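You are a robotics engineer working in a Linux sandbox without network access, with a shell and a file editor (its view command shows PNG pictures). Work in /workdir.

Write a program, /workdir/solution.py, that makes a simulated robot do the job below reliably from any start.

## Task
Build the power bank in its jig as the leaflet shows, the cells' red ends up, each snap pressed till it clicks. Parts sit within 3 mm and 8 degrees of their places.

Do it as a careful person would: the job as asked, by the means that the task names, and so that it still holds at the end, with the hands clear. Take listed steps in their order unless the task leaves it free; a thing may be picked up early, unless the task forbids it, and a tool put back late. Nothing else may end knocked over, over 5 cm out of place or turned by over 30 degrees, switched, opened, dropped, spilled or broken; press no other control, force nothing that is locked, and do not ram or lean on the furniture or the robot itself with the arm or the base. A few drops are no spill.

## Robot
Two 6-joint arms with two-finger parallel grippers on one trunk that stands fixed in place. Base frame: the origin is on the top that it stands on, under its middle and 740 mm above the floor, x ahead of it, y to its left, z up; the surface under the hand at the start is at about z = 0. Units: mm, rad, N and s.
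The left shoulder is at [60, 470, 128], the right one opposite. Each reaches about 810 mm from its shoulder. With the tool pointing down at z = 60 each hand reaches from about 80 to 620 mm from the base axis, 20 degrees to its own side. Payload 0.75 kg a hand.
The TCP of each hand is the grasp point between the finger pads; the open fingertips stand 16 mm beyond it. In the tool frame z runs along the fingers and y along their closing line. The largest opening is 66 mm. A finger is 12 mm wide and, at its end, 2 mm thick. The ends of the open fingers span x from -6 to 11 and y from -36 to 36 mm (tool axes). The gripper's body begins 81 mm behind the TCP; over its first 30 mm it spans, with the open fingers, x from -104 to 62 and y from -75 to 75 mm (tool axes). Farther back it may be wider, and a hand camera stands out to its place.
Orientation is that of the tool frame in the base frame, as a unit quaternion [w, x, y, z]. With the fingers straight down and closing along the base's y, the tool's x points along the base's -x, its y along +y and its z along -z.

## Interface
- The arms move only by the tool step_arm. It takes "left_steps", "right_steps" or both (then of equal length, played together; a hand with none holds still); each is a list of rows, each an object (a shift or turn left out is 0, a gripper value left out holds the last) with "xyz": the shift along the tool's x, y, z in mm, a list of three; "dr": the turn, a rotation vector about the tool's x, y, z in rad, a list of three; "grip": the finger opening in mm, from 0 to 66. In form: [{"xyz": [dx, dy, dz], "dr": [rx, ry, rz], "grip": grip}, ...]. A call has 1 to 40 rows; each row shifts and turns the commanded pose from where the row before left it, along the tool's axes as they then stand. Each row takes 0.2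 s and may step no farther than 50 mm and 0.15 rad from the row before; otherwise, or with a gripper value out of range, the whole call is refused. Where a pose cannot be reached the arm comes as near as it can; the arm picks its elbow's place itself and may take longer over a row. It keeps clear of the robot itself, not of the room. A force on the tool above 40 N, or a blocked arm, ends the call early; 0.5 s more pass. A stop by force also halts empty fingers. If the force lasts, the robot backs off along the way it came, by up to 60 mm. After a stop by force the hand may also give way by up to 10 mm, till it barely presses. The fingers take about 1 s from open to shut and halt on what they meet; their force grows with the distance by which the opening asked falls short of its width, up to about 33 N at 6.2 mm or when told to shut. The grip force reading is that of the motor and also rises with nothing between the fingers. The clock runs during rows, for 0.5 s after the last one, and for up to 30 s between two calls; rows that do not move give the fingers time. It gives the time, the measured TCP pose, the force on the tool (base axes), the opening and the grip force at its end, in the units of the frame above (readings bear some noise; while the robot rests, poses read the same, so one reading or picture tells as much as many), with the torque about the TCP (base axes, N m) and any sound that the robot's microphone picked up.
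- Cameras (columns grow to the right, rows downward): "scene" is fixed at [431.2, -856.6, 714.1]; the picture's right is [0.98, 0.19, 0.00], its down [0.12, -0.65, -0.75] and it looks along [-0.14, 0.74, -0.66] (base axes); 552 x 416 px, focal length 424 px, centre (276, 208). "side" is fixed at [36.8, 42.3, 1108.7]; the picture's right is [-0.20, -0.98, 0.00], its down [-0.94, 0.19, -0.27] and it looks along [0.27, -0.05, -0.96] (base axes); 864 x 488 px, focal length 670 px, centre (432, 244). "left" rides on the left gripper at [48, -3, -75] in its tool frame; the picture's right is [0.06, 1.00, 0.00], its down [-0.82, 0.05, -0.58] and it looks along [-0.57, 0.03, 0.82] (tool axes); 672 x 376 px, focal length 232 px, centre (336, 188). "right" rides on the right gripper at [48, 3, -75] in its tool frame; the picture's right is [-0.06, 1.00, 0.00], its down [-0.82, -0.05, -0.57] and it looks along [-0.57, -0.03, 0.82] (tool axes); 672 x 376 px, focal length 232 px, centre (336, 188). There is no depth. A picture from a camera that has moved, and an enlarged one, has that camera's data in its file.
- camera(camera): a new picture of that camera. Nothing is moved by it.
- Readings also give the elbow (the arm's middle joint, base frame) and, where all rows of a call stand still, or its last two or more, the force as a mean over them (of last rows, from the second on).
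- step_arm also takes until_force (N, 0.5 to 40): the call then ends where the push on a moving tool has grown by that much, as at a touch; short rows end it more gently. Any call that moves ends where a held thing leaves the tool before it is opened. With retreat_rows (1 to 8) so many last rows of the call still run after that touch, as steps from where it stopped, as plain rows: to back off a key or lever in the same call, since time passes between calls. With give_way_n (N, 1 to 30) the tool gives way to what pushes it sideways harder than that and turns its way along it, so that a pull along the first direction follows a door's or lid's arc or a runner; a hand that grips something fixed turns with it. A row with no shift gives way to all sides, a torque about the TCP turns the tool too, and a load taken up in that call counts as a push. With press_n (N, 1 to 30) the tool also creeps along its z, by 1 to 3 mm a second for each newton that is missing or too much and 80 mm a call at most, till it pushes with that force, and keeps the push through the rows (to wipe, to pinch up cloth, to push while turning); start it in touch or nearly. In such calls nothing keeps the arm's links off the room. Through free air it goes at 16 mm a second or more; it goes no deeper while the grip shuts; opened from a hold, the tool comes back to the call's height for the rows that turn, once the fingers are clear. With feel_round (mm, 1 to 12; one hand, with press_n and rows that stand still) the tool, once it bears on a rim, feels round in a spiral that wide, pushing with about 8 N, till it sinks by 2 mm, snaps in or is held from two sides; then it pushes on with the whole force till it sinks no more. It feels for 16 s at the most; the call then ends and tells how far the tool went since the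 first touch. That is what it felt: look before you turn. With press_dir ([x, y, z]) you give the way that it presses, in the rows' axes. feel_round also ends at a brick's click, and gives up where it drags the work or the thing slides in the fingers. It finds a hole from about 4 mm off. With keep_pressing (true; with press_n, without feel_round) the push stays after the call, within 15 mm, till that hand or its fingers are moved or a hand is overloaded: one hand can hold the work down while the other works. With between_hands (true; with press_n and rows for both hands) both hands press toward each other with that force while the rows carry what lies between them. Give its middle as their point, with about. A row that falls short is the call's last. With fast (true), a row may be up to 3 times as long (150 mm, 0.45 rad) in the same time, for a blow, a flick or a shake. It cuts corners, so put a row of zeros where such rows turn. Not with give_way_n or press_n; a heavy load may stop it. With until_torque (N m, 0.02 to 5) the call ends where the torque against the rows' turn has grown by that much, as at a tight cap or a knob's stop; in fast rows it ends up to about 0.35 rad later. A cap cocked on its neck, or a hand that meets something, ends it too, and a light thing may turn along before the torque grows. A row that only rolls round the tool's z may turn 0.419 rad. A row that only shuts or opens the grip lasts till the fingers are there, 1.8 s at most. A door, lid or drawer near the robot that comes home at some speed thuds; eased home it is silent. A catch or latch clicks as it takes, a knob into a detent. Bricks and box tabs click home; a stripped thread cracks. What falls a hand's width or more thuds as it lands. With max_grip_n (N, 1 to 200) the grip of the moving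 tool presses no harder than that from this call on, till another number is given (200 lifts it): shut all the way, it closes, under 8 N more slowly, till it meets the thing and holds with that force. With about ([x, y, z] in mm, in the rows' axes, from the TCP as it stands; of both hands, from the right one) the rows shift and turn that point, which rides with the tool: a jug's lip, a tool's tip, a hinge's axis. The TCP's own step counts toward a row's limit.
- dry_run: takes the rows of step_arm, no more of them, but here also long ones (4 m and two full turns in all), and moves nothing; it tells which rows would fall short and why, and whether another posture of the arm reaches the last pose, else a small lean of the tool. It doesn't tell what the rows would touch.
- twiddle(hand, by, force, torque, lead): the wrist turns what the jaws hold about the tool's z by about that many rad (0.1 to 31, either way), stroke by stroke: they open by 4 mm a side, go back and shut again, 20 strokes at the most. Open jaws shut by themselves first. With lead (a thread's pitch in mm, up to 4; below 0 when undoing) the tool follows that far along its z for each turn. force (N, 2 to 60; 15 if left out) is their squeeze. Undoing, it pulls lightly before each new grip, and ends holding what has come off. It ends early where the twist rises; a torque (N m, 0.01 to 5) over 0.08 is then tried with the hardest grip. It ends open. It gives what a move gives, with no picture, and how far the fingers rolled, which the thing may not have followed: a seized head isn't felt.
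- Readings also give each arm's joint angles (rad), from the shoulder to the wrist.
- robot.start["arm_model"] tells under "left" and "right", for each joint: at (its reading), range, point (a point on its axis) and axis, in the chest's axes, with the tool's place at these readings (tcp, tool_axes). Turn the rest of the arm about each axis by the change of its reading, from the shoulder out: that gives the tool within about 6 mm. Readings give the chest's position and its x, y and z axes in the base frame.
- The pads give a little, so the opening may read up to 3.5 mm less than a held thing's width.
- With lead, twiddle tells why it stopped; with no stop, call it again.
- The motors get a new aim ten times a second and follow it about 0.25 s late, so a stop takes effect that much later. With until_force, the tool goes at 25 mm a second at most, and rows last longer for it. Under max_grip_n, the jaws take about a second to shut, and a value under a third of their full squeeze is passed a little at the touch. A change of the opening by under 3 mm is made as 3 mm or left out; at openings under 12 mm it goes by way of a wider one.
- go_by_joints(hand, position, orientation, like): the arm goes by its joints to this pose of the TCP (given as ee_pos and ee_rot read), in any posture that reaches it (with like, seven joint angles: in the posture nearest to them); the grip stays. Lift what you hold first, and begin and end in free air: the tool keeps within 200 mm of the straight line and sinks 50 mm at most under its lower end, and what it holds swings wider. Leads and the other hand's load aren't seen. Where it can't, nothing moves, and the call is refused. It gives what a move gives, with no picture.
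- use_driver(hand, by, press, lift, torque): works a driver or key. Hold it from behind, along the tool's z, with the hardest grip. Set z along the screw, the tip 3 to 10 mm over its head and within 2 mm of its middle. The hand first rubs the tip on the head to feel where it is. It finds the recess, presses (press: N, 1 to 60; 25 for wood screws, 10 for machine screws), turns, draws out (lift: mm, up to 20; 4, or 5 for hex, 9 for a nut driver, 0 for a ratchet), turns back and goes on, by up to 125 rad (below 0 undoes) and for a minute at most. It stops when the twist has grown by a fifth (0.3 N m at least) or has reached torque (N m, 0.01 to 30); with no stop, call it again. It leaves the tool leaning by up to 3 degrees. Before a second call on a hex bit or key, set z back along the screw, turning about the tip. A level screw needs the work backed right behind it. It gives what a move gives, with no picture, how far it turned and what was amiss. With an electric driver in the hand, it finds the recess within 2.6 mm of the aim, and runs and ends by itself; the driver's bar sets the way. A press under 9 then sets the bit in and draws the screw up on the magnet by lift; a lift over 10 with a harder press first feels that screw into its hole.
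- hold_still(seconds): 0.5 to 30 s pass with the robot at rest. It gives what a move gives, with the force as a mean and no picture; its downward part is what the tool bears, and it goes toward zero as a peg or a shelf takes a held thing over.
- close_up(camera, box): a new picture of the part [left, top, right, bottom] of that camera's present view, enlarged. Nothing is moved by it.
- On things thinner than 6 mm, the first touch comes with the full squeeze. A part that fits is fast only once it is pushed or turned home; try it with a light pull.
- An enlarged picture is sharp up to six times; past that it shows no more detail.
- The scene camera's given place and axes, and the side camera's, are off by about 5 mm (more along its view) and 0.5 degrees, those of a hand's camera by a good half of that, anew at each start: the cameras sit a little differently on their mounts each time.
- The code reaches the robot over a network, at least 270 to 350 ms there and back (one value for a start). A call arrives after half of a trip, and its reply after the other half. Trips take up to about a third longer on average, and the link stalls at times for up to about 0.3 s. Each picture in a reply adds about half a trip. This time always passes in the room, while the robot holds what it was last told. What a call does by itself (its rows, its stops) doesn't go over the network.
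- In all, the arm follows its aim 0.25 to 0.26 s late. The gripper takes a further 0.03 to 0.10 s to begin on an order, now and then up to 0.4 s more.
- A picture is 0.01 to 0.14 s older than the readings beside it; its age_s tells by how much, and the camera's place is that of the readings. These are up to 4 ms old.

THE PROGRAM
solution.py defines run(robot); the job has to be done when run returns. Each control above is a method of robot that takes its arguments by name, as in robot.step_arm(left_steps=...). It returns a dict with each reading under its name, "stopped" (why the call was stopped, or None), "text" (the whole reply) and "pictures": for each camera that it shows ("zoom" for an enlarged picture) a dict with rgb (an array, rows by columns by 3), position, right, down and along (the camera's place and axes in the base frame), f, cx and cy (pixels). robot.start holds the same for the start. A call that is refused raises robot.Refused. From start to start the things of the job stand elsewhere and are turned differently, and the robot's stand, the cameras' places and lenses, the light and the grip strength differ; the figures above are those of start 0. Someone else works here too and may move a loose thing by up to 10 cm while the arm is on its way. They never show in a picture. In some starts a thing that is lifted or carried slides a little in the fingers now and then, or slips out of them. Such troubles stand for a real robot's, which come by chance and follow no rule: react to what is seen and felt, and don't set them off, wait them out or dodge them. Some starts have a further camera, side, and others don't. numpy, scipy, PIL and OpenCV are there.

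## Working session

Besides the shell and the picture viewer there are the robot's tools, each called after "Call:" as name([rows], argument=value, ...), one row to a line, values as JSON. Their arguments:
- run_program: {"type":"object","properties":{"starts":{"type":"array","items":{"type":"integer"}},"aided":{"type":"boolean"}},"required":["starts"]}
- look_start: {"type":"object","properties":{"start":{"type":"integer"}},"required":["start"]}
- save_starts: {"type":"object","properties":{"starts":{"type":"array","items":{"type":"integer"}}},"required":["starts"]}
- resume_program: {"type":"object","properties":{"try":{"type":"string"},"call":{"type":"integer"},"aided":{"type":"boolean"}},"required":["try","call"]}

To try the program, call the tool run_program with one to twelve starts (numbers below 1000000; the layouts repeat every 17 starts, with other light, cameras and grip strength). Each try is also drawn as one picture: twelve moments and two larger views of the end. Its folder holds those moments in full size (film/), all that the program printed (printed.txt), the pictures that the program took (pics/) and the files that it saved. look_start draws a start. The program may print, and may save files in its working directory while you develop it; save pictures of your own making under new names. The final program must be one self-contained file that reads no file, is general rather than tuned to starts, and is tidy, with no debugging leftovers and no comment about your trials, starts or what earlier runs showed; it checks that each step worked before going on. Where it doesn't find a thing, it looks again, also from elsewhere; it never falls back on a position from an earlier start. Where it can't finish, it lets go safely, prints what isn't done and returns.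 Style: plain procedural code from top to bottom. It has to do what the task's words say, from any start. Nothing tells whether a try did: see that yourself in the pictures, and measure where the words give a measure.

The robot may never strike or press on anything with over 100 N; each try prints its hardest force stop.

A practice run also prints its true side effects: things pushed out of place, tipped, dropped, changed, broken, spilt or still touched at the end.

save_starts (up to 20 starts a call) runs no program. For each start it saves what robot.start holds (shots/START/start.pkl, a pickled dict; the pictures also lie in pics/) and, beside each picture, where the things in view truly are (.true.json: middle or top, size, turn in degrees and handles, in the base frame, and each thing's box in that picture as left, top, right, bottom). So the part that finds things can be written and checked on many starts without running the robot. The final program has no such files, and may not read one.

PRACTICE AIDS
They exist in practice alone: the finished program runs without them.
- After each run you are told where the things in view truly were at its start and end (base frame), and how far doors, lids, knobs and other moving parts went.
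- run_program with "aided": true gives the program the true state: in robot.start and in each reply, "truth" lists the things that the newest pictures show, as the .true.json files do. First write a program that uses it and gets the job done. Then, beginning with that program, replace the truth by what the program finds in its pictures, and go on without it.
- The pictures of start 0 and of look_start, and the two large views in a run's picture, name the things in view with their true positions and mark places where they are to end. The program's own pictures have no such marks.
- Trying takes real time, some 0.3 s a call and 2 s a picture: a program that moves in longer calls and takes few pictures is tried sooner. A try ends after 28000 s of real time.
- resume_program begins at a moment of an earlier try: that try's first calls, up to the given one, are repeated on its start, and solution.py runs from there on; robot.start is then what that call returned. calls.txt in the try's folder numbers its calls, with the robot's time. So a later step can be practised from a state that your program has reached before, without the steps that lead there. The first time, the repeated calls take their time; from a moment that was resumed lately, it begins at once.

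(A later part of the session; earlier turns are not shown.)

```bash
cd /workdir && wc -l src/*.py dev/*.py && cat src/10_geometry.py src/20_shapes.py
```

```text
   225 src/10_geometry.py
    87 src/20_shapes.py
   172 src/30_vision.py
   286 src/40_arm.py
    44 src/50_eyes.py
    68 src/52_calibrate.py
   245 src/55_find.py
   143 src/58_survey.py
   103 src/60_space.py
   199 src/65_plan.py
   266 src/70_handle.py
   150 src/80_job.py
    77 dev/base.py
    48 dev/cal1.py
     5 dev/calls.py
    56 dev/dev.py
    26 dev/e1.py
    24 dev/e2.py
    17 dev/e3.py
    30 dev/e4.py
     6 dev/e5.py
    13 dev/e6.py
    24 dev/e7.py
    24 dev/e8.py
     8 dev/g0.py
    20 dev/lags.py
    14 dev/m1.py
    14 dev/names.py
    38 dev/pv.py
    22 dev/rect.py
    18 dev/runs.py
    50 dev/s0.py
     2 dev/sub.py
     8 dev/t1.py
    42 dev/t2.py
    29 dev/t3.py
    19 dev/t4.py
    13 dev/t5.py
    20 dev/t6.py
    19 dev/t7.py
     9 dev/tr.py
    50 dev/vis.py
  2733 total
import itertools
import math

import cv2
import numpy as np
from scipy.optimize import least_squares
from scipy.spatial import ConvexHull
from scipy.spatial.transform import Rotation

cv2.setNumThreads(1)


class Record:
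    """A bundle of named values."""

    def __init__(self, **fields):
        vars(self).update(fields)


class Setback(Exception):
    """A step did not go as planned."""


class Unseen(Setback):
    """A part is not where it was thought to be."""


class Stuck(Setback):
    """A part lies at its seat but has to be taken out again."""


# ---------------------------------------------------------------- poses (4 x 4, mm and rad)

DEG = math.pi / 180
X, Y, Z = np.eye(3)
DOWN = np.diag([-1.0, 1.0, -1.0])
norm = np.linalg.norm


def turn(vector):
    return cv2.Rodrigues(np.asarray(vector, float))[0]


def turn_vector(rotation):
    return Rotation.from_matrix(rotation).as_rotvec()


def frame(position=(0, 0, 0), rotation=None):
    pose = np.eye(4)
    pose[:3, 3] = position
    if rotation is not None:
        pose[:3, :3] = rotation
    return pose


def flat(x, y, z, yaw=0.0):
    return frame((x, y, z), turn(Z * yaw))


def inverse(pose):
    return frame(-pose[:3, :3].T @ pose[:3, 3], pose[:3, :3].T)


def apply(pose, points):
    return np.asarray(points, float) @ pose[:3, :3].T + pose[:3, 3]


def nudge(pose, change):
    """The pose shifted and turned about its own origin, along the outer axes."""
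    return frame(pose[:3, 3] + change[:3], turn(change[3:]) @ pose[:3, :3])


def difference(pose, reference):
    """The change that nudges the reference into the pose."""
    return np.r_[pose[:3, 3] - reference[:3, 3], turn_vector(pose[:3, :3] @ reference[:3, :3].T)]


def raised(pose, height):
    return frame(pose[:3, 3] + Z * height, pose[:3, :3])


def yaw_of(pose):
    return math.atan2(pose[1, 0], pose[0, 0])


def tilt_of(pose):
    return math.acos(np.clip(pose[2, 2], -1, 1))


def unit(vectors):
    return vectors / (norm(vectors, axis=-1, keepdims=True) + 1e-9)


def spread(shift, height, lean, yaw):
    """Standard deviations of a pose, given in mm and degrees."""
    return np.array([shift, shift, height, lean * DEG, lean * DEG, yaw * DEG])


# ---------------------------------------------------------------- shapes made of convex solids

def solid(points, colour, spacing=2.0):
    """A convex solid with its planes and with sample points along its edges."""
    points = np.asarray(points, float)
    hull = ConvexHull(points)
    planes, plane_of = np.unique(np.round(hull.equations, 6), axis=0, return_inverse=True)
    printed = np.ptp(points[:, 2]) < 0.2
    samples = []
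    for corners, neighbours, own in zip(hull.simplices, hull.neighbors, plane_of):
        for k, other in enumerate(plane_of[neighbours]):
            a, b = points[np.delete(corners, k)]
            sides = planes[[own, other], :3]
            if own >= other or (printed and sides[:, 2].max() < 0.9):
                continue
            count = max(1, round(norm(b - a) / spacing))
            for i in range(count):
                samples.append(np.r_[a + (b - a) * (i + 0.5) / count, (b - a) / count, sides.ravel()])
    middle = (points.max(0) + points.min(0)) / 2
    return Record(points=points, planes=planes, colour=np.array(colour, float), samples=np.array(samples),
                  middle=middle, radius=norm(points - middle, axis=1).max())


def prism(outline, bottom, top, colour):
    return solid([(x, y, z) for x, y in outline for z in (bottom, top)], colour)


def block(x, y, length, width, bottom, top, colour, corner=0.0):
    angles = np.linspace(0, math.pi / 2, 5) if corner else [0.0]
    outline = [(x + sx * (length / 2 - corner + corner * math.cos(a)), y + sy * (width / 2 - corner + corner * math.sin(a)))
               for sx in (-1, 1) for sy in (-1, 1) for a in angles]
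    return prism(outline, bottom, top, colour)


def disc(x, y, diameter, bottom, top, colour, bevel=0.0):
    count = 32 if diameter > 10 else 16
    radius = diameter / 2 / math.sqrt(math.cos(math.pi / count))
    rings = [(radius, bottom), (radius, top - bevel), (radius - 0.75 * bevel, top)]
    return solid([(x + r * math.cos(a), y + r * math.sin(a), z) for r, z in rings for a in np.arange(count) * 2 * math.pi / count], colour)


def wall(x, y, heading, length, section, colour):
    """A straight wall that lies from (x, y) toward the heading, with a section of (distance, height) points."""
    return solid(apply(flat(x, y, 0, heading * DEG), [(d, s * length / 2, z) for d, z in section for s in (-1, 1)]), colour)


def rib(x, y, heading, inner, length, z, colour):
    return wall(x, y, heading, length, np.add([(0, 0), (0, 0.3), (0.9, 1.8), (1.6, 1.8), (1.6, 0)], (inner + 0.3, z)), colour)


def shape(*solids):
    points = np.vstack([s.points for s in solids])
    low, high = points.min(0), points.max(0)
    corners = np.array([(x, y, z) for x in (low[0], high[0]) for y in (low[1], high[1]) for z in (low[2], high[2])])
    return Record(solids=solids, samples=np.vstack([s.samples for s in solids]), low=low, high=high, corners=corners,
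                  middle=(low + high) / 2, radius=norm(high - low) / 2)


def part(name, repeats, colour, *solids):
    """A named shape that looks the same so many times in a full turn about its z."""
    model = shape(*solids)
    model.name, model.repeats, model.colour = name, repeats, np.array(colour, float)
    return model


def joined(things, origin):
    """One shape for several things, in the axes of the given pose."""
    solids = []
    for item in things:
        pose = inverse(origin) @ item.pose
        for piece in item.shape.solids:
            samples = (piece.samples.reshape(-1, 4, 3) @ pose[:3, :3].T + np.outer([1, 0, 0, 0], pose[:3, 3])).reshape(-1, 12)
            solids.append(Record(points=apply(pose, piece.points), planes=piece.planes @ inverse(pose), colour=piece.colour,
                                 samples=samples, middle=apply(pose, piece.middle), radius=piece.radius))
    return shape(*solids)


def resting(model, rotation):
    """The pose in which a shape, turned like this, lies on the table at the origin."""
    corners = model.corners @ rotation.T
    return frame(-np.r_[corners[:, :2].mean(0), corners[:, 2].min()], rotation)


def thing(model, pose):
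    return Record(shape=model, pose=pose)


def middle_of(item):
    return apply(item.pose, item.shape.middle)


def corners_of(item):
    return apply(item.pose, item.shape.corners)


def turned(item, yaw):
    """The thing turned about the upright through its middle."""
    middle = middle_of(item)
    return thing(item.shape, frame(middle, turn(Z * yaw)) @ frame(-middle) @ item.pose)


def cast(origin, rays, things):
    """Distance, colour and owner of what each unit ray meets first; the table lies behind everything."""
    distance = np.full(len(rays), 1e4)
    colour = np.tile(np.array(TABLE, float), (len(rays), 1))
    owner = np.full(len(rays), -1)
    for number, item in enumerate(things):
        start = apply(inverse(item.pose), origin)
        local = rays @ item.pose[:3, :3]
        to_middle = item.shape.middle - start
        if (to_middle @ to_middle - (local @ to_middle) ** 2).min() > item.shape.radius ** 2:
            continue
        for piece in item.shape.solids:
            to_middle = piece.middle - start
            near = np.flatnonzero(to_middle @ to_middle - (local @ to_middle) ** 2 < piece.radius ** 2)
            if not len(near):
                continue
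            slope = local[near] @ piece.planes[:, :3].T + 1e-12
            reach = -(piece.planes[:, :3] @ start + piece.planes[:, 3]) / slope
            entries = np.where(slope < 0, reach, -1e9)
            enter, leave = entries.max(1), np.where(slope > 0, reach, 1e9).min(1)
            hit = (enter < leave) & (enter > 0) & (enter < distance[near])
            upward = piece.planes[entries[hit].argmax(1), :3] @ item.pose[2, :3]
            distance[near[hit]], owner[near[hit]] = enter[hit], number
            colour[near[hit]] = piece.colour * (0.62 + 0.38 * np.clip(upward, -0.3, 1))[:, None]
    return distance, colour, owner


# ---------------------------------------------------------------- the things of the job
# Each origin lies in the middle of the underside; x runs to the right of the leaflet's view from above.

TABLE, STEEL, WHITE, BLACK = (120, 155, 125), (175, 175, 172), (205, 202, 190), (28, 28, 28)
GREEN, RED, YELLOW, ORANGE = (45, 130, 62), (185, 52, 45), (200, 182, 78), (190, 100, 48)
PORT, TEAL, PAD, NAVY = (45, 60, 165), (85, 115, 125), (55, 100, 140), (20, 65, 125)
BOARD, GREY, SOOT, CARD = (36, 92, 52), (66, 66, 70), (42, 42, 42), (160, 122, 70)
SOCKETS = [(21.5 * (i - 1.5), 21.5 * (j - 0.5)) for j in range(2) for i in range(4)]
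CORNERS = [(sx, sy) for sx in (-1, 1) for sy in (-1, 1)]
SIDES = (-1, 1)
ROUND = 1000
QUARTERS = (0, 90, 180, 270)


def surround(length, width, section, colour):
    """Four walls round the footprint of the spacers."""
    return [wall(0, 0, heading, length if heading % 180 else width, np.add(section, (23.5 if heading % 180 else 45, 0)), colour)
            for heading in QUARTERS]


JIG = part("jig", 2, STEEL, block(0, 0, 150, 103.8, 0, 6, STEEL, 6),
           *[disc(65 * sx, 42 * sy, 8.6, 6, 8, STEEL) for sx, sy in CORNERS],
           *surround(88, 48, [(6.9, 6), (6.9, 14.5), (16, 14.5), (16, 6)], STEEL),
           *surround(88, 48, [(5.4, 6), (5.4, 12), (6.9, 14.45), (6.9, 6)], SOOT),
           block(0, 0, 100, 57, 6, 10, (50, 50, 50), 4), *surround(94, 51, [(2, 10), (2, 16), (5, 16), (5, 10)], SOOT),
           *surround(93, 50, [(0.5, 10), (0.5, 19.2), (1.6, 21), (1.9, 21), (2.9, 19.2), (2.9, 10)], BLACK),
           *[disc(x, y, 12, 10, 10.1, STEEL) for x, y in SOCKETS])
LOWER = part("lower spacer", 2, SOOT, block(0, 0, 90, 47, 0, 26, GREY),
             *[disc(x, y, 20.9, 26, 26.05, BLACK) for x, y in SOCKETS])
CELL = part("cell", ROUND, GREEN, disc(0, 0, 18.1, 0, 64.65, GREEN, 1), disc(0, 0, 18.2, 57.4, 61.2, (170, 60, 35)),
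            disc(0, 0, 14.7, 64.65, 64.75, WHITE), disc(0, 0, 8, 64.75, 64.9, (150, 150, 148)),
            disc(0, 0, 15.5, -0.1, 0.3, (130, 130, 125)))
UPPER = part("upper spacer", 2, ORANGE, block(0, 0, 90, 47, 0, 15, ORANGE),
             *[disc(x, y, 6.2, 15, 15.05, STEEL) for x, y in SOCKETS], *[disc(39 * s, 0, 5, 15, 22, ORANGE, 1) for s in SIDES])
PLATE = part("contact plate", 2, YELLOW, block(0, 0, 88, 44, 0, 3, YELLOW),
             *[block(0, 10.75 * s, 68, 6, 3, 3.05, (150, 148, 145)) for s in SIDES],
             *[disc(39 * s, 0, 6.6, 3, 3.05, (90, 85, 75)) for s in SIDES],
             *[rib(0, 17 * s, heading, 30, 6, 3, BLACK) for s in SIDES for heading in (0, 180)],
             *[rib(27 * s, 0, heading, 20, 6, 3, BLACK) for s in SIDES for heading in (90, 270)])
CIRCUIT = part("charging circuit", 1, BOARD, block(0, 0, 60, 40, 0, 2.2, BOARD),
               *[block(-19, 9 * s, 13.8, 7, 2.2, 14.7, (50, 85, 60)) for s in SIDES],
               *[block(-19, 9 * s, 13.8, 7, 14.7, 14.75, STEEL) for s in SIDES],
               *[block(-19, 9 * s, 12, 5.3, 14.75, 14.8, PORT) for s in SIDES],
               block(-2.4, -12.5, 8.5, 8.5, 2.2, 6.3, (72, 72, 72)),
               *[rib(13, 7, heading, 12, 16, 2.2, BLACK) for heading in (0, 180)],
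               *[rib(13 + 9 * s, 7, heading, 8, 6, 2.2, BLACK) for s in SIDES for heading in (90, 270)],
               *[rib(19, -12, heading, 6, 12, 2.2, BLACK) for heading in QUARTERS])
DISPLAY = part("charge display", 1, (50, 58, 60), block(0, 0, 24, 16, 0, 11, WHITE, 1),
               block(0, 0, 22, 14, 11, 11.05, BLACK), block(7.2, -2, 3, 4, 11.05, 11.1, TEAL),
               *[block(x, 0, 5.2, 8.6, 11.05, 11.1, (62, 80, 86), 2) for x in (-5.5, 1)])
EMITTER = part("torch emitter", ROUND, (210, 198, 85), disc(0, 0, 12, 0, 11, STEEL), disc(0, 0, 10, 11, 11.05, (210, 198, 85)))
SLEEVE = part("sleeve", 1, NAVY,
              *[prism([(a * x, s * y) for a in SIDES for x, y in ((48.2, 26.7), (49.4, 27.9), (48, 28.5))], 0, 84, NAVY) for s in SIDES],
              *[prism([(s * x, a * y) for a in SIDES for x, y in ((48.2, 26.7), (49.4, 27.9), (50, 26.5))], 0, 84, NAVY) for s in SIDES])
CAP = part("top cap", 1, SOOT, block(0, 0, 94.6, 51.6, 0, 5.5, BLACK), block(0, 0, 100, 57, 5.5, 13.5, SOOT, 2),
           *[block(-19, 9 * s, 15.2, 8.2, 13.6, 13.7, STEEL) for s in SIDES],
           *[block(-19, 9 * s, 12.4, 5.8, 13.7, 13.8, PORT) for s in SIDES],
           block(13, 7, 24, 16, 13.6, 13.7, TEAL, 2), disc(19, -12, 11, 13.6, 13.7, (210, 198, 85)),
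           *[rib(36, 0, heading, 6.5, 13, 13.5, SOOT) for heading in QUARTERS])
KNOB = part("red knob", ROUND, RED, disc(0, 0, 13, 0, 7, RED))

TRAY = part("tray", 1, STEEL, block(0, 0, 222, 132, 0, 3, STEEL, 6), block(60, 36.3, 76, 35, 3, 12, PAD),
            block(72.5, -37.7, 50, 30, 3, 12, PAD), block(-59.6, 36, 66, 28, 3, 12, PAD), block(-90.3, -38, 17, 11, 3, 12, PAD),
            block(-40.3, -38, 8.4, 8.4, 3, 12, PAD), block(4.8, -38, 9, 9, 3, 12, PAD))
TRAY.samples = np.vstack([piece.samples for piece in TRAY.solids[:3]])
RACK = part("rack", 2, WHITE, block(0, 0, 186, 85, 0, 19, WHITE),
            *[disc(46.7 * (i - 1.5), 23.35 * s, 19.2, 19, 19.05, (110, 108, 100)) for i in range(4) for s in SIDES])
LEAFLET = part("leaflet", 1, WHITE, solid([(211 * s, y, z) for s in SIDES for y, z in ((0, 0), (150, 259), (153, 0))], WHITE))
CARTON = part("carton", 2, CARD, block(0, 0, 220, 160, 0, 130, CARD))
ARM_BASE = part("arm base", 1, SOOT, disc(0, 0, 236, 0, 6, SOOT), disc(0, 0, 160, 6, 90, SOOT), disc(0, 0, 170, 90, 170, SOOT))
MAST = part("mast", 1, GREY, disc(0, 0, 104, 0, 45, GREY), block(0, 0, 70, 70, 45, 105, GREY),
            *[solid([(36 - 0.364 * z + 26 * sx, 26 * sy, z) for z in (low, low + 70) for sx, sy in CORNERS], GREY, 20)
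              for low in range(100, 600, 70)])

# One finger, in the tool's axes with the jaws shut; the other is its mirror image.
WEDGE = [(9.5, 0, 16), (9.6, 1.5, 16), (-0.2, 0, 16), (-0.2, 1.5, 16),
         (24.5, 7.6, -57.6), (24, 36.2, -57.6), (-28.1, 8.1, -57.6), (-24, 36.2, -57.6)]
KNUCKLE = [(16 + 10.5 * math.cos(a), y, -49 + 10.5 * math.sin(a)) for a in np.arange(12) * math.pi / 6 for y in (7, 29)]
SLIDE = [(x, y, z) for x in (-25, 22) for y in (7.5, 33) for z in (-57.6, -80)]
FINGERS = {side: shape(*[solid(np.array(points) * [1, side, 1], (30, 35, 30)) for points in (WEDGE, KNUCKLE, SLIDE)])
           for side in SIDES}
TIP, GRIP_POINT = np.array([4.6, 0, 16]), np.array([4.6, 0, 10])


def fingers(tool, opening):
    return [thing(FINGERS[side], tool @ frame(Y * side * opening / 2)) for side in SIDES]
```

```bash
cd /workdir && cat src/70_handle.py src/80_job.py
```

```text
# ---------------------------------------------------------------- taking parts and setting them down

GENTLE, FIRM, HARD = (8,), (10, 16, 22), (12, 20, 27, 33, 38, 46, 55)  # forces of a press, in N


def surroundings(item, margin):
    return np.vstack([corners_of(item) + margin * np.array([x, y, 0]) for x, y in CORNERS])


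def sight_part(view, item, others, reach, prior):
    """Corrects the pose of a part from a picture; gives the fit."""
    spins = item.shape.repeats == ROUND and abs(item.pose[2, 2]) > 0.9
    yaws = [0] if spins or reach < 5 else np.array([-8, -4, 0, 4, 8]) * DEG
    result = judge(view, item, others, reach, yaws, prior)
    note("sight", item.shape.name, result.score, result.quality, difference(result.pose, item.pose), view=view, items=[thing(item.shape, result.pose)])
    if result.score < 0.35 and result.quality < 0.7:
        raise Unseen("the %s is not where it was" % item.shape.name)
    result = fit([view], thing(item.shape, result.pose), others, prior, 1.2, item.pose)
    item.pose = result.pose
    return result


def right_way_round(view, item, others):
    """The pose, among those that fill the same space, that a picture bears out best."""
    if item.shape is SLEEVE:
        return read_lettering([view], item)
    poses = [item.pose] + flips_of(item)
    evidence = [judge(view, thing(item.shape, pose), others, 3, [0], spread(2, 1.5, 2, 2)).evidence for pose in poses]
    note("flips", np.array(evidence))
    return poses[np.argmax([1.2 * evidence[0]] + evidence[1:])]


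def grip_doubt(arm, pose, slide):
    """The covariance of a pose for a held part that may have slid so far between the pads, and turned there."""
    tool, wobble = tool_of(arm), 1.0 if arm.width > 5 else slide
    carry = np.kron(np.eye(2), tool[:3, :3])
    carry[:3, 3:] = np.cross(np.eye(3), pose[:3, 3] - apply(tool, GRIP_POINT)).T @ tool[:3, :3]
    return carry @ np.diag(np.r_[slide / 2, 0.6, slide / 2, np.array([wobble, slide, wobble]) * DEG] ** 2) @ carry.T


def sight_held(scene, arm, points=np.empty((0, 3))):
    """Finds how the held part sits in the hand; gives the picture, which shows the given points too."""
    item, others, best = arm.held, obstacles(scene), None
    item.pose = tool_of(arm) @ arm.in_hand
    view = look(arm, np.vstack([surroundings(item, 8), points]))
    for twist, slide in ((0, 3), (0, 10), (15, 10), (-15, 10), (30, 10), (-30, 10)):
        pose = view.tool @ frame(GRIP_POINT, turn(Y * twist * DEG)) @ frame(-GRIP_POINT) @ arm.in_hand
        result = fit([view], thing(item.shape, pose), others, grip_doubt(arm, pose, slide), slide)
        result = fit([view], thing(item.shape, result.pose), others, grip_doubt(arm, pose, slide), 1.2, pose)
        if best is None or result.quality > best.quality + 0.1:
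            best = result
        if best.quality > 0.7:
            break
    note("held", item.shape.name, best.quality, best.support, difference(inverse(view.tool) @ best.pose, arm.in_hand), view=view, items=[thing(item.shape, best.pose)])
    if best.quality < 0.4:
        raise Setback("the %s is not to be made out in the hand" % item.shape.name)
    item.pose, arm.in_hand = best.pose, inverse(view.tool) @ best.pose
    view.fingers = view.fingers + [thing(item.shape, item.pose)]
    return view


def take(scene, plan):
    """Picks a loose part up, looking at it on the way in; leaves it if it lies otherwise than the plan has it."""
    arm, hold, item = plan.arm, plan.hold, plan.site.item
    planned, spin, others = item.pose, inverse(item.pose) @ plan.pose, neighbours(item, obstacles(scene))
    travel(scene, arm, reach_for(arm, backed(plan.pose @ hold.pose, STANDOFF), plan.joints))
    arm.span = plan.opening
    set_grip(arm, arm.span)
    prior = spread(10, 4, 2, 8)
    for reach, distance in ((14, 24), (3, 0)):
        view = look(arm, surroundings(item, reach + 6))
        prior = sight_part(view, item, others, reach, prior).covariance + np.diag(spread(0.4, 0.4, 0.2, 0.2) ** 2)
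        if distance:
            item.pose = right_way_round(view, item, others)
        if norm(corners_of(item) - apply(planned, item.shape.corners), axis=1).max() > 9 + item.shape.radius / 15:
            note("lies otherwise", difference(item.pose, planned))
            return move_to(arm, backed(tool_of(arm), 0 if distance else 40))
        tool = item.pose @ spin @ hold.pose
        move_to(arm, backed(tool, distance))
        trim(arm, backed(tool, distance), TIP, 1.0 if distance == 0 else 2.0, 1.2 if distance == 0 else 4)
    set_grip(arm, 0)
    note("gripped", arm.opening, hold.width, miss_of(arm, tool, TIP))
    if not max(hold.width - 4, 0.3) < arm.opening < hold.width + 2:
        raise Unseen("the fingers did not close on the %s" % item.shape.name)
    arm.held, arm.width, arm.hold, arm.origin = item, hold.width, Record(width=hold.width, cost=0.0), arm.joints
    arm.in_hand = frame(-Y * apply(inverse(tool_of(arm)) @ tool, TIP)[1]) @ inverse(tool_of(arm)) @ item.pose @ spin
    move_to(arm, raised(tool_of(arm), 22), stride=10)
    sight_held(scene, arm)


def let_go(arm):
    """Opens the fingers and draws them back along their own length."""
    arm.held = None
    set_grip(arm, arm.span)
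    move_to(arm, backed(tool_of(arm), 45))


def tool_for(arm, pose, height=0.0):
    """The pose of the tool that puts the held part so high over the given pose."""
    return raised(pose, height) @ inverse(arm.in_hand)


def set_down(scene, plan):
    """Stands the held part on the table."""
    arm, item = plan.arm, plan.arm.held
    travel(scene, arm, reach_for(arm, tool_for(arm, plan.pose, plan.site.rise), plan.joints))
    sight_held(scene, arm)
    move_to(arm, tool_for(arm, plan.pose, 10))
    sight_held(scene, arm)
    foot = apply(inverse(tool_for(arm, plan.pose)), apply(plan.pose, item.shape.middle) * [1, 1, 0])
    move_to(arm, over(arm, tool_for(arm, plan.pose), foot, 5), stride=5)
    sink(arm, foot, miss_of(arm, tool_for(arm, plan.pose), foot)[2] + 2.5)
    press(arm, foot, GENTLE)
    note("set down", miss_of(arm, tool_for(arm, plan.pose), foot), arm.reply[arm.name + "_force"])
    item.pose = frame(miss_of(arm, tool_for(arm, plan.pose), foot) * [1, 1, 0]) @ plan.pose
    arm.span = plan.opening
    let_go(arm)


def put_back(scene, arm):
    """Returns the held part to where it was taken from."""
    tool = tool_at(arm, arm.origin)
    travel(scene, arm, reach_for(arm, raised(tool, 22), arm.origin))
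    move_to(arm, raised(tool, 1), stride=4, free=False)
    arm.held.pose = tool_of(arm) @ arm.in_hand
    let_go(arm)


# ---------------------------------------------------------------- putting parts in their seats

def locate_base(scene, step, views, jig, reach):
    """Where the jig would lie for the arm that took these pictures, judged by what the step's part goes onto."""
    standing = [scene.jig] + scene.built
    work, pose = joined(standing, scene.jig.pose), jig
    for span in (reach, 1.5):
        pose = fit(views, thing(work, pose), [], spread(reach / 2, reach / 2, 0.5, 0.5), span, jig).pose
    base = joined([item for item in standing if item.shape is step.base], scene.jig.pose)
    others = [thing(item.shape, pose @ inverse(scene.jig.pose) @ item.pose) for item in standing if item.shape is not step.base]
    result = fit(views, thing(base, pose), others, spread(0.8, 0.5, 0.15, 1), 2.5)
    result = fit(views, thing(base, result.pose), others, spread(0.8, 0.5, 0.15, 1), 1.2, pose)
    note("base", result.quality, result.support, difference(pose, jig), difference(result.pose, pose), view=views[-1], items=[thing(base, result.pose)])
    return result.pose


def pass_gate(scene, arm, step, seat, gate, views, jig):
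    """Lowers the held part past the height at which it meets the rest; gives the pose of the jig as last seen."""
    for _ in range(5):
        move_to(arm, over(arm, tool_for(arm, jig @ seat, gate), arm.in_hand[:3, 3], 4.5), stride=6)
        jig = locate_base(scene, step, views + [sight_held(scene, arm, corners_of(scene.jig))], jig, 2)
        aim, foot = tool_for(arm, jig @ seat, gate), arm.in_hand[:3, 3]
        trim(arm, over(arm, aim, foot, 4.5), foot, 0.5, 2)
        note("over", miss_of(arm, aim, foot), arm.reply[arm.name + "_force"])
        sink(arm, foot, miss_of(arm, aim, foot)[2] + min(4, gate + 1))
        note("sunk", miss_of(arm, aim, foot), arm.reply[arm.name + "_force"], arm.reply.get("heard"))
        if gate < 4 and (norm(miss_of(arm, aim, foot)[:2]) < 1 or arm.snaps):
            return jig
        if gate > 4 and miss_of(arm, aim, foot)[2] > -2:
            sink(arm, foot, 4)
            note("sunk more", miss_of(arm, aim, foot), arm.reply[arm.name + "_force"], arm.reply.get("heard"))
        if gate > 4 and miss_of(arm, aim, foot)[2] < -2:
            return jig
        move_to(arm, tool_for(arm, jig @ seat, gate + 12))
    raise Setback("the %s does not go in" % arm.held.shape.name)


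def misfit(scene, arm, step, item, seat, jig):
    """Looks at a part that was let go at its seat; gives how far it is off, or None if it is not to be seen there."""
    seated = thing(item.shape, jig @ seat)
    view = look(arm, np.vstack([corners_of(scene.jig), surroundings(seated, 8)]))
    view.fingers = view.fingers + [seated]
    jig = locate_base(scene, step, [view], jig, 3)
    view = look(arm, surroundings(seated, 12))
    others = [thing(other.shape, jig @ inverse(scene.jig.pose) @ other.pose) for other in scene.built + [scene.jig]]
    result = fit([view], thing(item.shape, jig @ seat), others, spread(2, 6, 3, 3), 6)
    result = fit([view], thing(item.shape, result.pose), others, spread(2, 6, 3, 3), 1.5, jig @ seat)
    note("seated", result.quality, difference(inverse(jig) @ result.pose, seat), view=view, items=[thing(item.shape, result.pose)])
    if result.quality < 0.4:
        return None
    pose = right_way_round(view, thing(item.shape, result.pose), others) if item.shape is CELL else result.pose
    item.pose = scene.jig.pose @ inverse(jig) @ pose
    return offset_from(item, scene.jig.pose @ seat)


def offset_from(item, seat):
    """How far a part lies beside and above a seat (mm), and how far it is turned from it (degrees)."""
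    change = min((difference(item.pose, pose) for pose in equivalents(item.shape, seat)), key=lambda change: norm(change[3:]))
    return norm(change[:2]), change[2], (tilt_of(item.pose) if item.shape.repeats == ROUND else norm(change[3:])) / DEG


def press_home(scene, item, spot, forces):
    """Presses on a spot of a part with the shut fingertips, across the wall if it is the sleeve; gives the arm that did."""
    yaws = [yaw for yaw in np.arange(0, 360, 15) * DEG if item.shape is not SLEEVE or abs(math.sin(yaw)) > 0.7]
    site = make_site([flat(*apply(item.pose, spot) + 3 * Z, yaw_of(item.pose) + yaw) for yaw in yaws], obstacles(scene), gaps=(0,))
    plans = [plan for plan in (best_stance(arm, hold, site) for arm in scene.arms for hold in FINGERTIP_HOLDS) if plan]
    if not plans:
        raise Setback("no way to press on the " + item.shape.name)
    plan = min(plans, key=lambda plan: plan.cost + min(norm(plan.joints - plan.arm.joints), 2))
    arm, tool = plan.arm, plan.pose @ plan.hold.pose
    travel(scene, arm, reach_for(arm, raised(tool, 25), plan.joints))
    set_grip(arm, 50)
    sight_part(look(arm, surroundings(item, 10)), item, neighbours(item, obstacles(scene)), 4, spread(2, 1.5, 1, 1))
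    arm.span = 0
    set_grip(arm, 0)
    tip = TIP + X * HALF_TIP * np.clip(-8 * tool[2, 0], -1, 1)
    tool = frame(apply(item.pose, spot) - apply(tool, tip)) @ tool
    move_to(arm, over(arm, tool, tip, 5), stride=8)
    trim(arm, over(arm, tool, tip, 5), tip, 1.2, 3)
    sink(arm, tip, miss_of(arm, tool, tip)[2] + 2)
    note("touch", miss_of(arm, tool, tip), arm.reply[arm.name + "_force"])
    if not snap_heard(scene):
        press(arm, tip, forces)
    move_to(arm, raised(tool_of(arm), 35), stride=10)
    set_grip(arm, 66)
    return arm


def snap_heard(scene):
    return any(arm.snaps for arm in scene.arms)


def secure(scene, arm, step, item, jig):
    """Makes sure that a part that lies at its seat is home, pressing on it if it is not; then counts it as built."""
    seat = min(equivalents(item.shape, step.seat), key=lambda pose: norm(difference(scene.jig.pose @ pose, item.pose)[3:]))
    for presses_left in (2, 1, 0):
        off = misfit(scene, arm, step, item, seat, jig)
        near = off is not None and off[0] < 3.5 and abs(off[1]) < 4.5 and off[2] < 8
        if (snap_heard(scene) and (near or off is None)) if step.snaps else (near and off[0] < 2.6 and off[1] < 2.5 and off[2] < 4.5):
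            scene.loose.remove(item)
            scene.built.append(thing(item.shape, scene.jig.pose @ seat))
            scene.steps.remove(step)
            return
        if off is None:
            raise Unseen("the %s is not to be seen in its seat" % item.shape.name)
        if not near or not presses_left:
            raise Stuck("the %s does not go home" % item.shape.name)
        arm, jig = press_home(scene, item, step.spot, HARD if step.snaps else FIRM[:2]), scene.jig.pose


def put_in(scene, plan, step):
    """Brings the held part into its seat and makes sure that it sits there."""
    arm, item, jig = plan.arm, plan.arm.held, scene.jig.pose
    seat, arm.span, views = inverse(jig) @ plan.pose, plan.opening, []
    travel(scene, arm, reach_for(arm, tool_for(arm, plan.pose, step.rise), plan.joints))
    for side in SIDES if item.shape.radius > 36 else ():
        above = tool_for(arm, plan.pose, step.rise)
        aside = frame(side * 45 * unit(above[:3, 1] * [1, 1, 0])) @ above
        joints = joints_for(arm, aside, plan.joints)
        if joints is not None and clearance(carried_points(arm, joints), obstacles(scene)) > 6:
            move_to(arm, aside)
            views.append(sight_held(scene, arm, corners_of(scene.jig)))
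    move_to(arm, tool_for(arm, plan.pose, step.rise))
    views.append(sight_held(scene, arm, corners_of(scene.jig)))
    jig = locate_base(scene, step, views, jig, 5)
    for gate in step.gates:
        move_to(arm, tool_for(arm, jig @ seat, gate + 12), stride=10)
        jig = pass_gate(scene, arm, step, seat, gate, views, jig)
    if step.gates[-1] > 4:
        move_to(arm, tool_for(arm, jig @ seat, plan.drop - 1), stride=4, free=False)
    note("down", miss_of(arm, tool_for(arm, jig @ seat), arm.in_hand[:3, 3]), arm.reply[arm.name + "_force"])
    if plan.drop == 0 and not arm.snaps:
        press(arm, arm.in_hand[:3, 3], FIRM if step.snaps else GENTLE)
    note("pressed", miss_of(arm, tool_for(arm, jig @ seat), arm.in_hand[:3, 3]), arm.snaps)
    item.pose = scene.jig.pose @ seat
    let_go(arm)
    secure(scene, arm, step, item, jig)

# ---------------------------------------------------------------- the job

def step_of(model, base, place, gates, rise, spot, drops=(0,), snaps=False):
    """A part, the part that it goes onto, its place on the jig, and the spot on it where a fingertip may press.

    Heights over that place: gates, where it meets the rest; rise, where it is clear; drops, where it may be let go.
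    """
    return Record(model=model, base=base, seat=flat(*place), gates=gates, rise=rise, spot=spot, drops=drops, snaps=snaps)


STEPS = [step_of(LOWER, JIG, (0, 0, 10), (11,), 40, (0, 0, 26)),
         *[step_of(CELL, LOWER, (x, y, 10), (26,), 80, (0, 0, 65), (0, 4, 8, 11, 14, 17, 20)) for x, y in SOCKETS],
         step_of(UPPER, CELL, (0, 0, 63), (12,), 40, (0, 0, 15)),
         step_of(PLATE, UPPER, (0, 0, 78), (7,), 35, (0, 0, 3), (0, 1, 2, 3, 4)),
         step_of(CIRCUIT, PLATE, (0, 0, 81.2), (2,), 30, (5, 1, 2.2), snaps=True),
         step_of(EMITTER, CIRCUIT, (19, -12, 83.5), (2,), 30, (0, 0, 11), (0, 1), snaps=True),
         step_of(DISPLAY, CIRCUIT, (13, 7, 83.5), (2,), 30, (0, 0, 11), (0, 1), snaps=True),
         step_of(SLEEVE, JIG, (0, 0, 16), (68, 5.5), 100, (0, 27.6, 84), snaps=True),
         step_of(CAP, SLEEVE, (0, 0, 94.5), (5.5,), 35, (0, 0, 13.5), (0, 1, 2, 3), snaps=True),
         step_of(KNOB, CAP, (36, 0, 108), (2,), 30, (0, 0, 7), (0, 1), snaps=True)]
MOST_TRIES = 16


def make_scene(robot):
    arms = [make_arm(robot, name) for name in ("left", "right")]
    jig = thing(JIG, np.eye(4))
    fixtures = [jig, thing(MAST, np.eye(4))] + [thing(ARM_BASE, frame(arm.points[1] * [1, 1, 0])) for arm in arms]
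    return Record(arms=arms, jig=jig, fixtures=fixtures, loose=[], built=[], steps=list(STEPS), sights=[], table=None,
                  busy=None, shunned=[], phantoms=[])


def holder_of(scene):
    return next((arm for arm in scene.arms if arm.held is not None), None)


def next_move(scene, step, items, leeway):
    """The stances for the next move of a step's part: where to take it (None if it is held) and where to put it."""
    model, holder, things = step.model, holder_of(scene), obstacles(scene)
    options = [(arm, GRASPS[model]) for arm in scene.arms]
    on_work = [item for item in items if lies_on_work(scene, item)]
    fixed = [item for item in things if item not in on_work]
    target = make_site(equivalents(model, scene.jig.pose @ step.seat), fixed, step.rise, step.drops, (2.5,),
                       (-1.0 if holder else 0.3) - leeway / 2, exact=True)
    if holder:
        holder.hold.pose = inverse(holder.in_hand)
        options, sources = [(holder, [holder.hold])] + options, [make_site([holder.held.pose], [])]
    else:
        sources = [make_site(equivalents(model, item.pose), things, gaps=(9, 4.5, 2.5), least=1.2 - leeway, item=item)
                   for item in on_work or items]
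    cost, *move = best_route(options, sources, [], target, scene.shunned)
    if cost > 2 * MOVE_COST + 8:
        cost, *move = best_route(options, sources, stopovers(scene, model, things), target, scene.shunned)
    if cost == math.inf:
        raise Setback("no way to move the " + model.name)
    note("plan", model.name, move[1].arm.name, cost, "seat" if move[1].site is target else move[1].pose[:3, 3], [round(math.acos(-(m.pose @ m.hold.pose)[2, 2]) / DEG) for m in move if m], move[1].drop, round(time.process_time()))
    return move


def lies_on_work(scene, item):
    return (abs(apply(inverse(scene.jig.pose), middle_of(item))[:2]) < (60, 40)).all()


def advance(scene, steps, stuck, leeway):
    """Makes one move toward the end of one of the steps, which are all for the same kind of part."""
    model = steps[0].model
    if holder_of(scene) is None:
        items = [item for item in scene.loose if item.shape is model]
        if not items:
            raise Setback("the %s is not to be found" % model.name)
        scene.busy = items[0]
        for step, item in itertools.product([] if stuck else steps, items):
            beside, above, angle = offset_from(item, scene.jig.pose @ step.seat)
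            if beside < 6 and abs(above) < 7 and angle < 10:
                scene.busy = item
                return secure(scene, look_over(scene, middle_of(item), 170, (0,))[0].arm, step, item, scene.jig.pose)
        plan = next_move(scene, steps[0], items, leeway)[0]
        scene.busy = plan.site.item
        scene.shunned.append(plan.hold)
        take(scene, plan)
    if holder_of(scene) is not None:
        plan = next_move(scene, steps[0], [], leeway)[1]
        if plan.site.exact:
            put_in(scene, plan, steps[0])
        else:
            set_down(scene, plan)
            scene.shunned.pop()


def clear_hands(scene):
    """Takes the empty hands up into free air and opens them."""
    for arm in scene.arms:
        if arm.held is None and abs(arm.joints - arm.rest).max() > 0.2:
            if headroom(arm, arm.joints, obstacles(scene)) < 10:
                let_go(arm)
            follow(arm, ascent(arm, arm.joints, obstacles(scene)))
            set_grip(arm, 66)


def recover(scene, steps, setback, repeated):
    """After a setback: puts a held part back if that happened before, and looks anew for one that is not held."""
    step, item, holder = steps[0], scene.busy, holder_of(scene)
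    if holder and not repeated:
        return follow(holder, ascent(holder, holder.joints, obstacles(scene)))
    if holder:
        put_back(scene, holder)
    guesses = [scene.jig.pose @ other.seat for other in steps]
    place = scene.jig.pose[:3, 3]
    if item in scene.loose:
        scene.loose.remove(item)
        place, guesses = middle_of(item), [item.pose] + guesses
        scene.phantoms += [item] * isinstance(setback, Unseen)
    else:
        scene.phantoms.clear()
    clear_hands(scene)
    top = max(corners_of(other)[:, 2].max() for other in scene.built + [scene.jig])
    search(scene, step.model, place, sorted({round(step.seat[2, 3] + step.gates[0]), round(top)}), guesses)


def do_step(scene):
    """Works on the next step until it is done, or one that comes in any order with it."""
    steps = [step for step in scene.steps if step.model is scene.steps[0].model]
    count, setback, failures, in_hand = len(scene.steps), None, 0, 0
    scene.shunned.clear()
    for arm in scene.arms:
        arm.snaps = 0
    for _ in range(MOST_TRIES):
        try:
            if setback:
                stuck, earlier, setback = isinstance(setback, Stuck), setback, None
                recover(scene, steps, earlier, in_hand > 1)
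            else:
                stuck = False
            advance(scene, steps, stuck, min(failures / 2, 2))
        except Setback as error:
            note("SETBACK", error)
            setback, failures, in_hand = error, failures + 1, in_hand + 1 if holder_of(scene) else 0
        if len(scene.steps) < count:
            return
    raise setback or Setback("the %s does not get to its seat" % steps[0].model.name)


def finish(scene):
    """Leaves nothing in the hands, and takes them clear of the work."""
    for arm in scene.arms:
        for move in (lambda: arm.held and put_back(scene, arm), lambda: clear_hands(scene), lambda: travel(scene, arm, arm.rest)):
            try:
                move()
            except Setback as setback:
                print("While clearing up:", setback)
```

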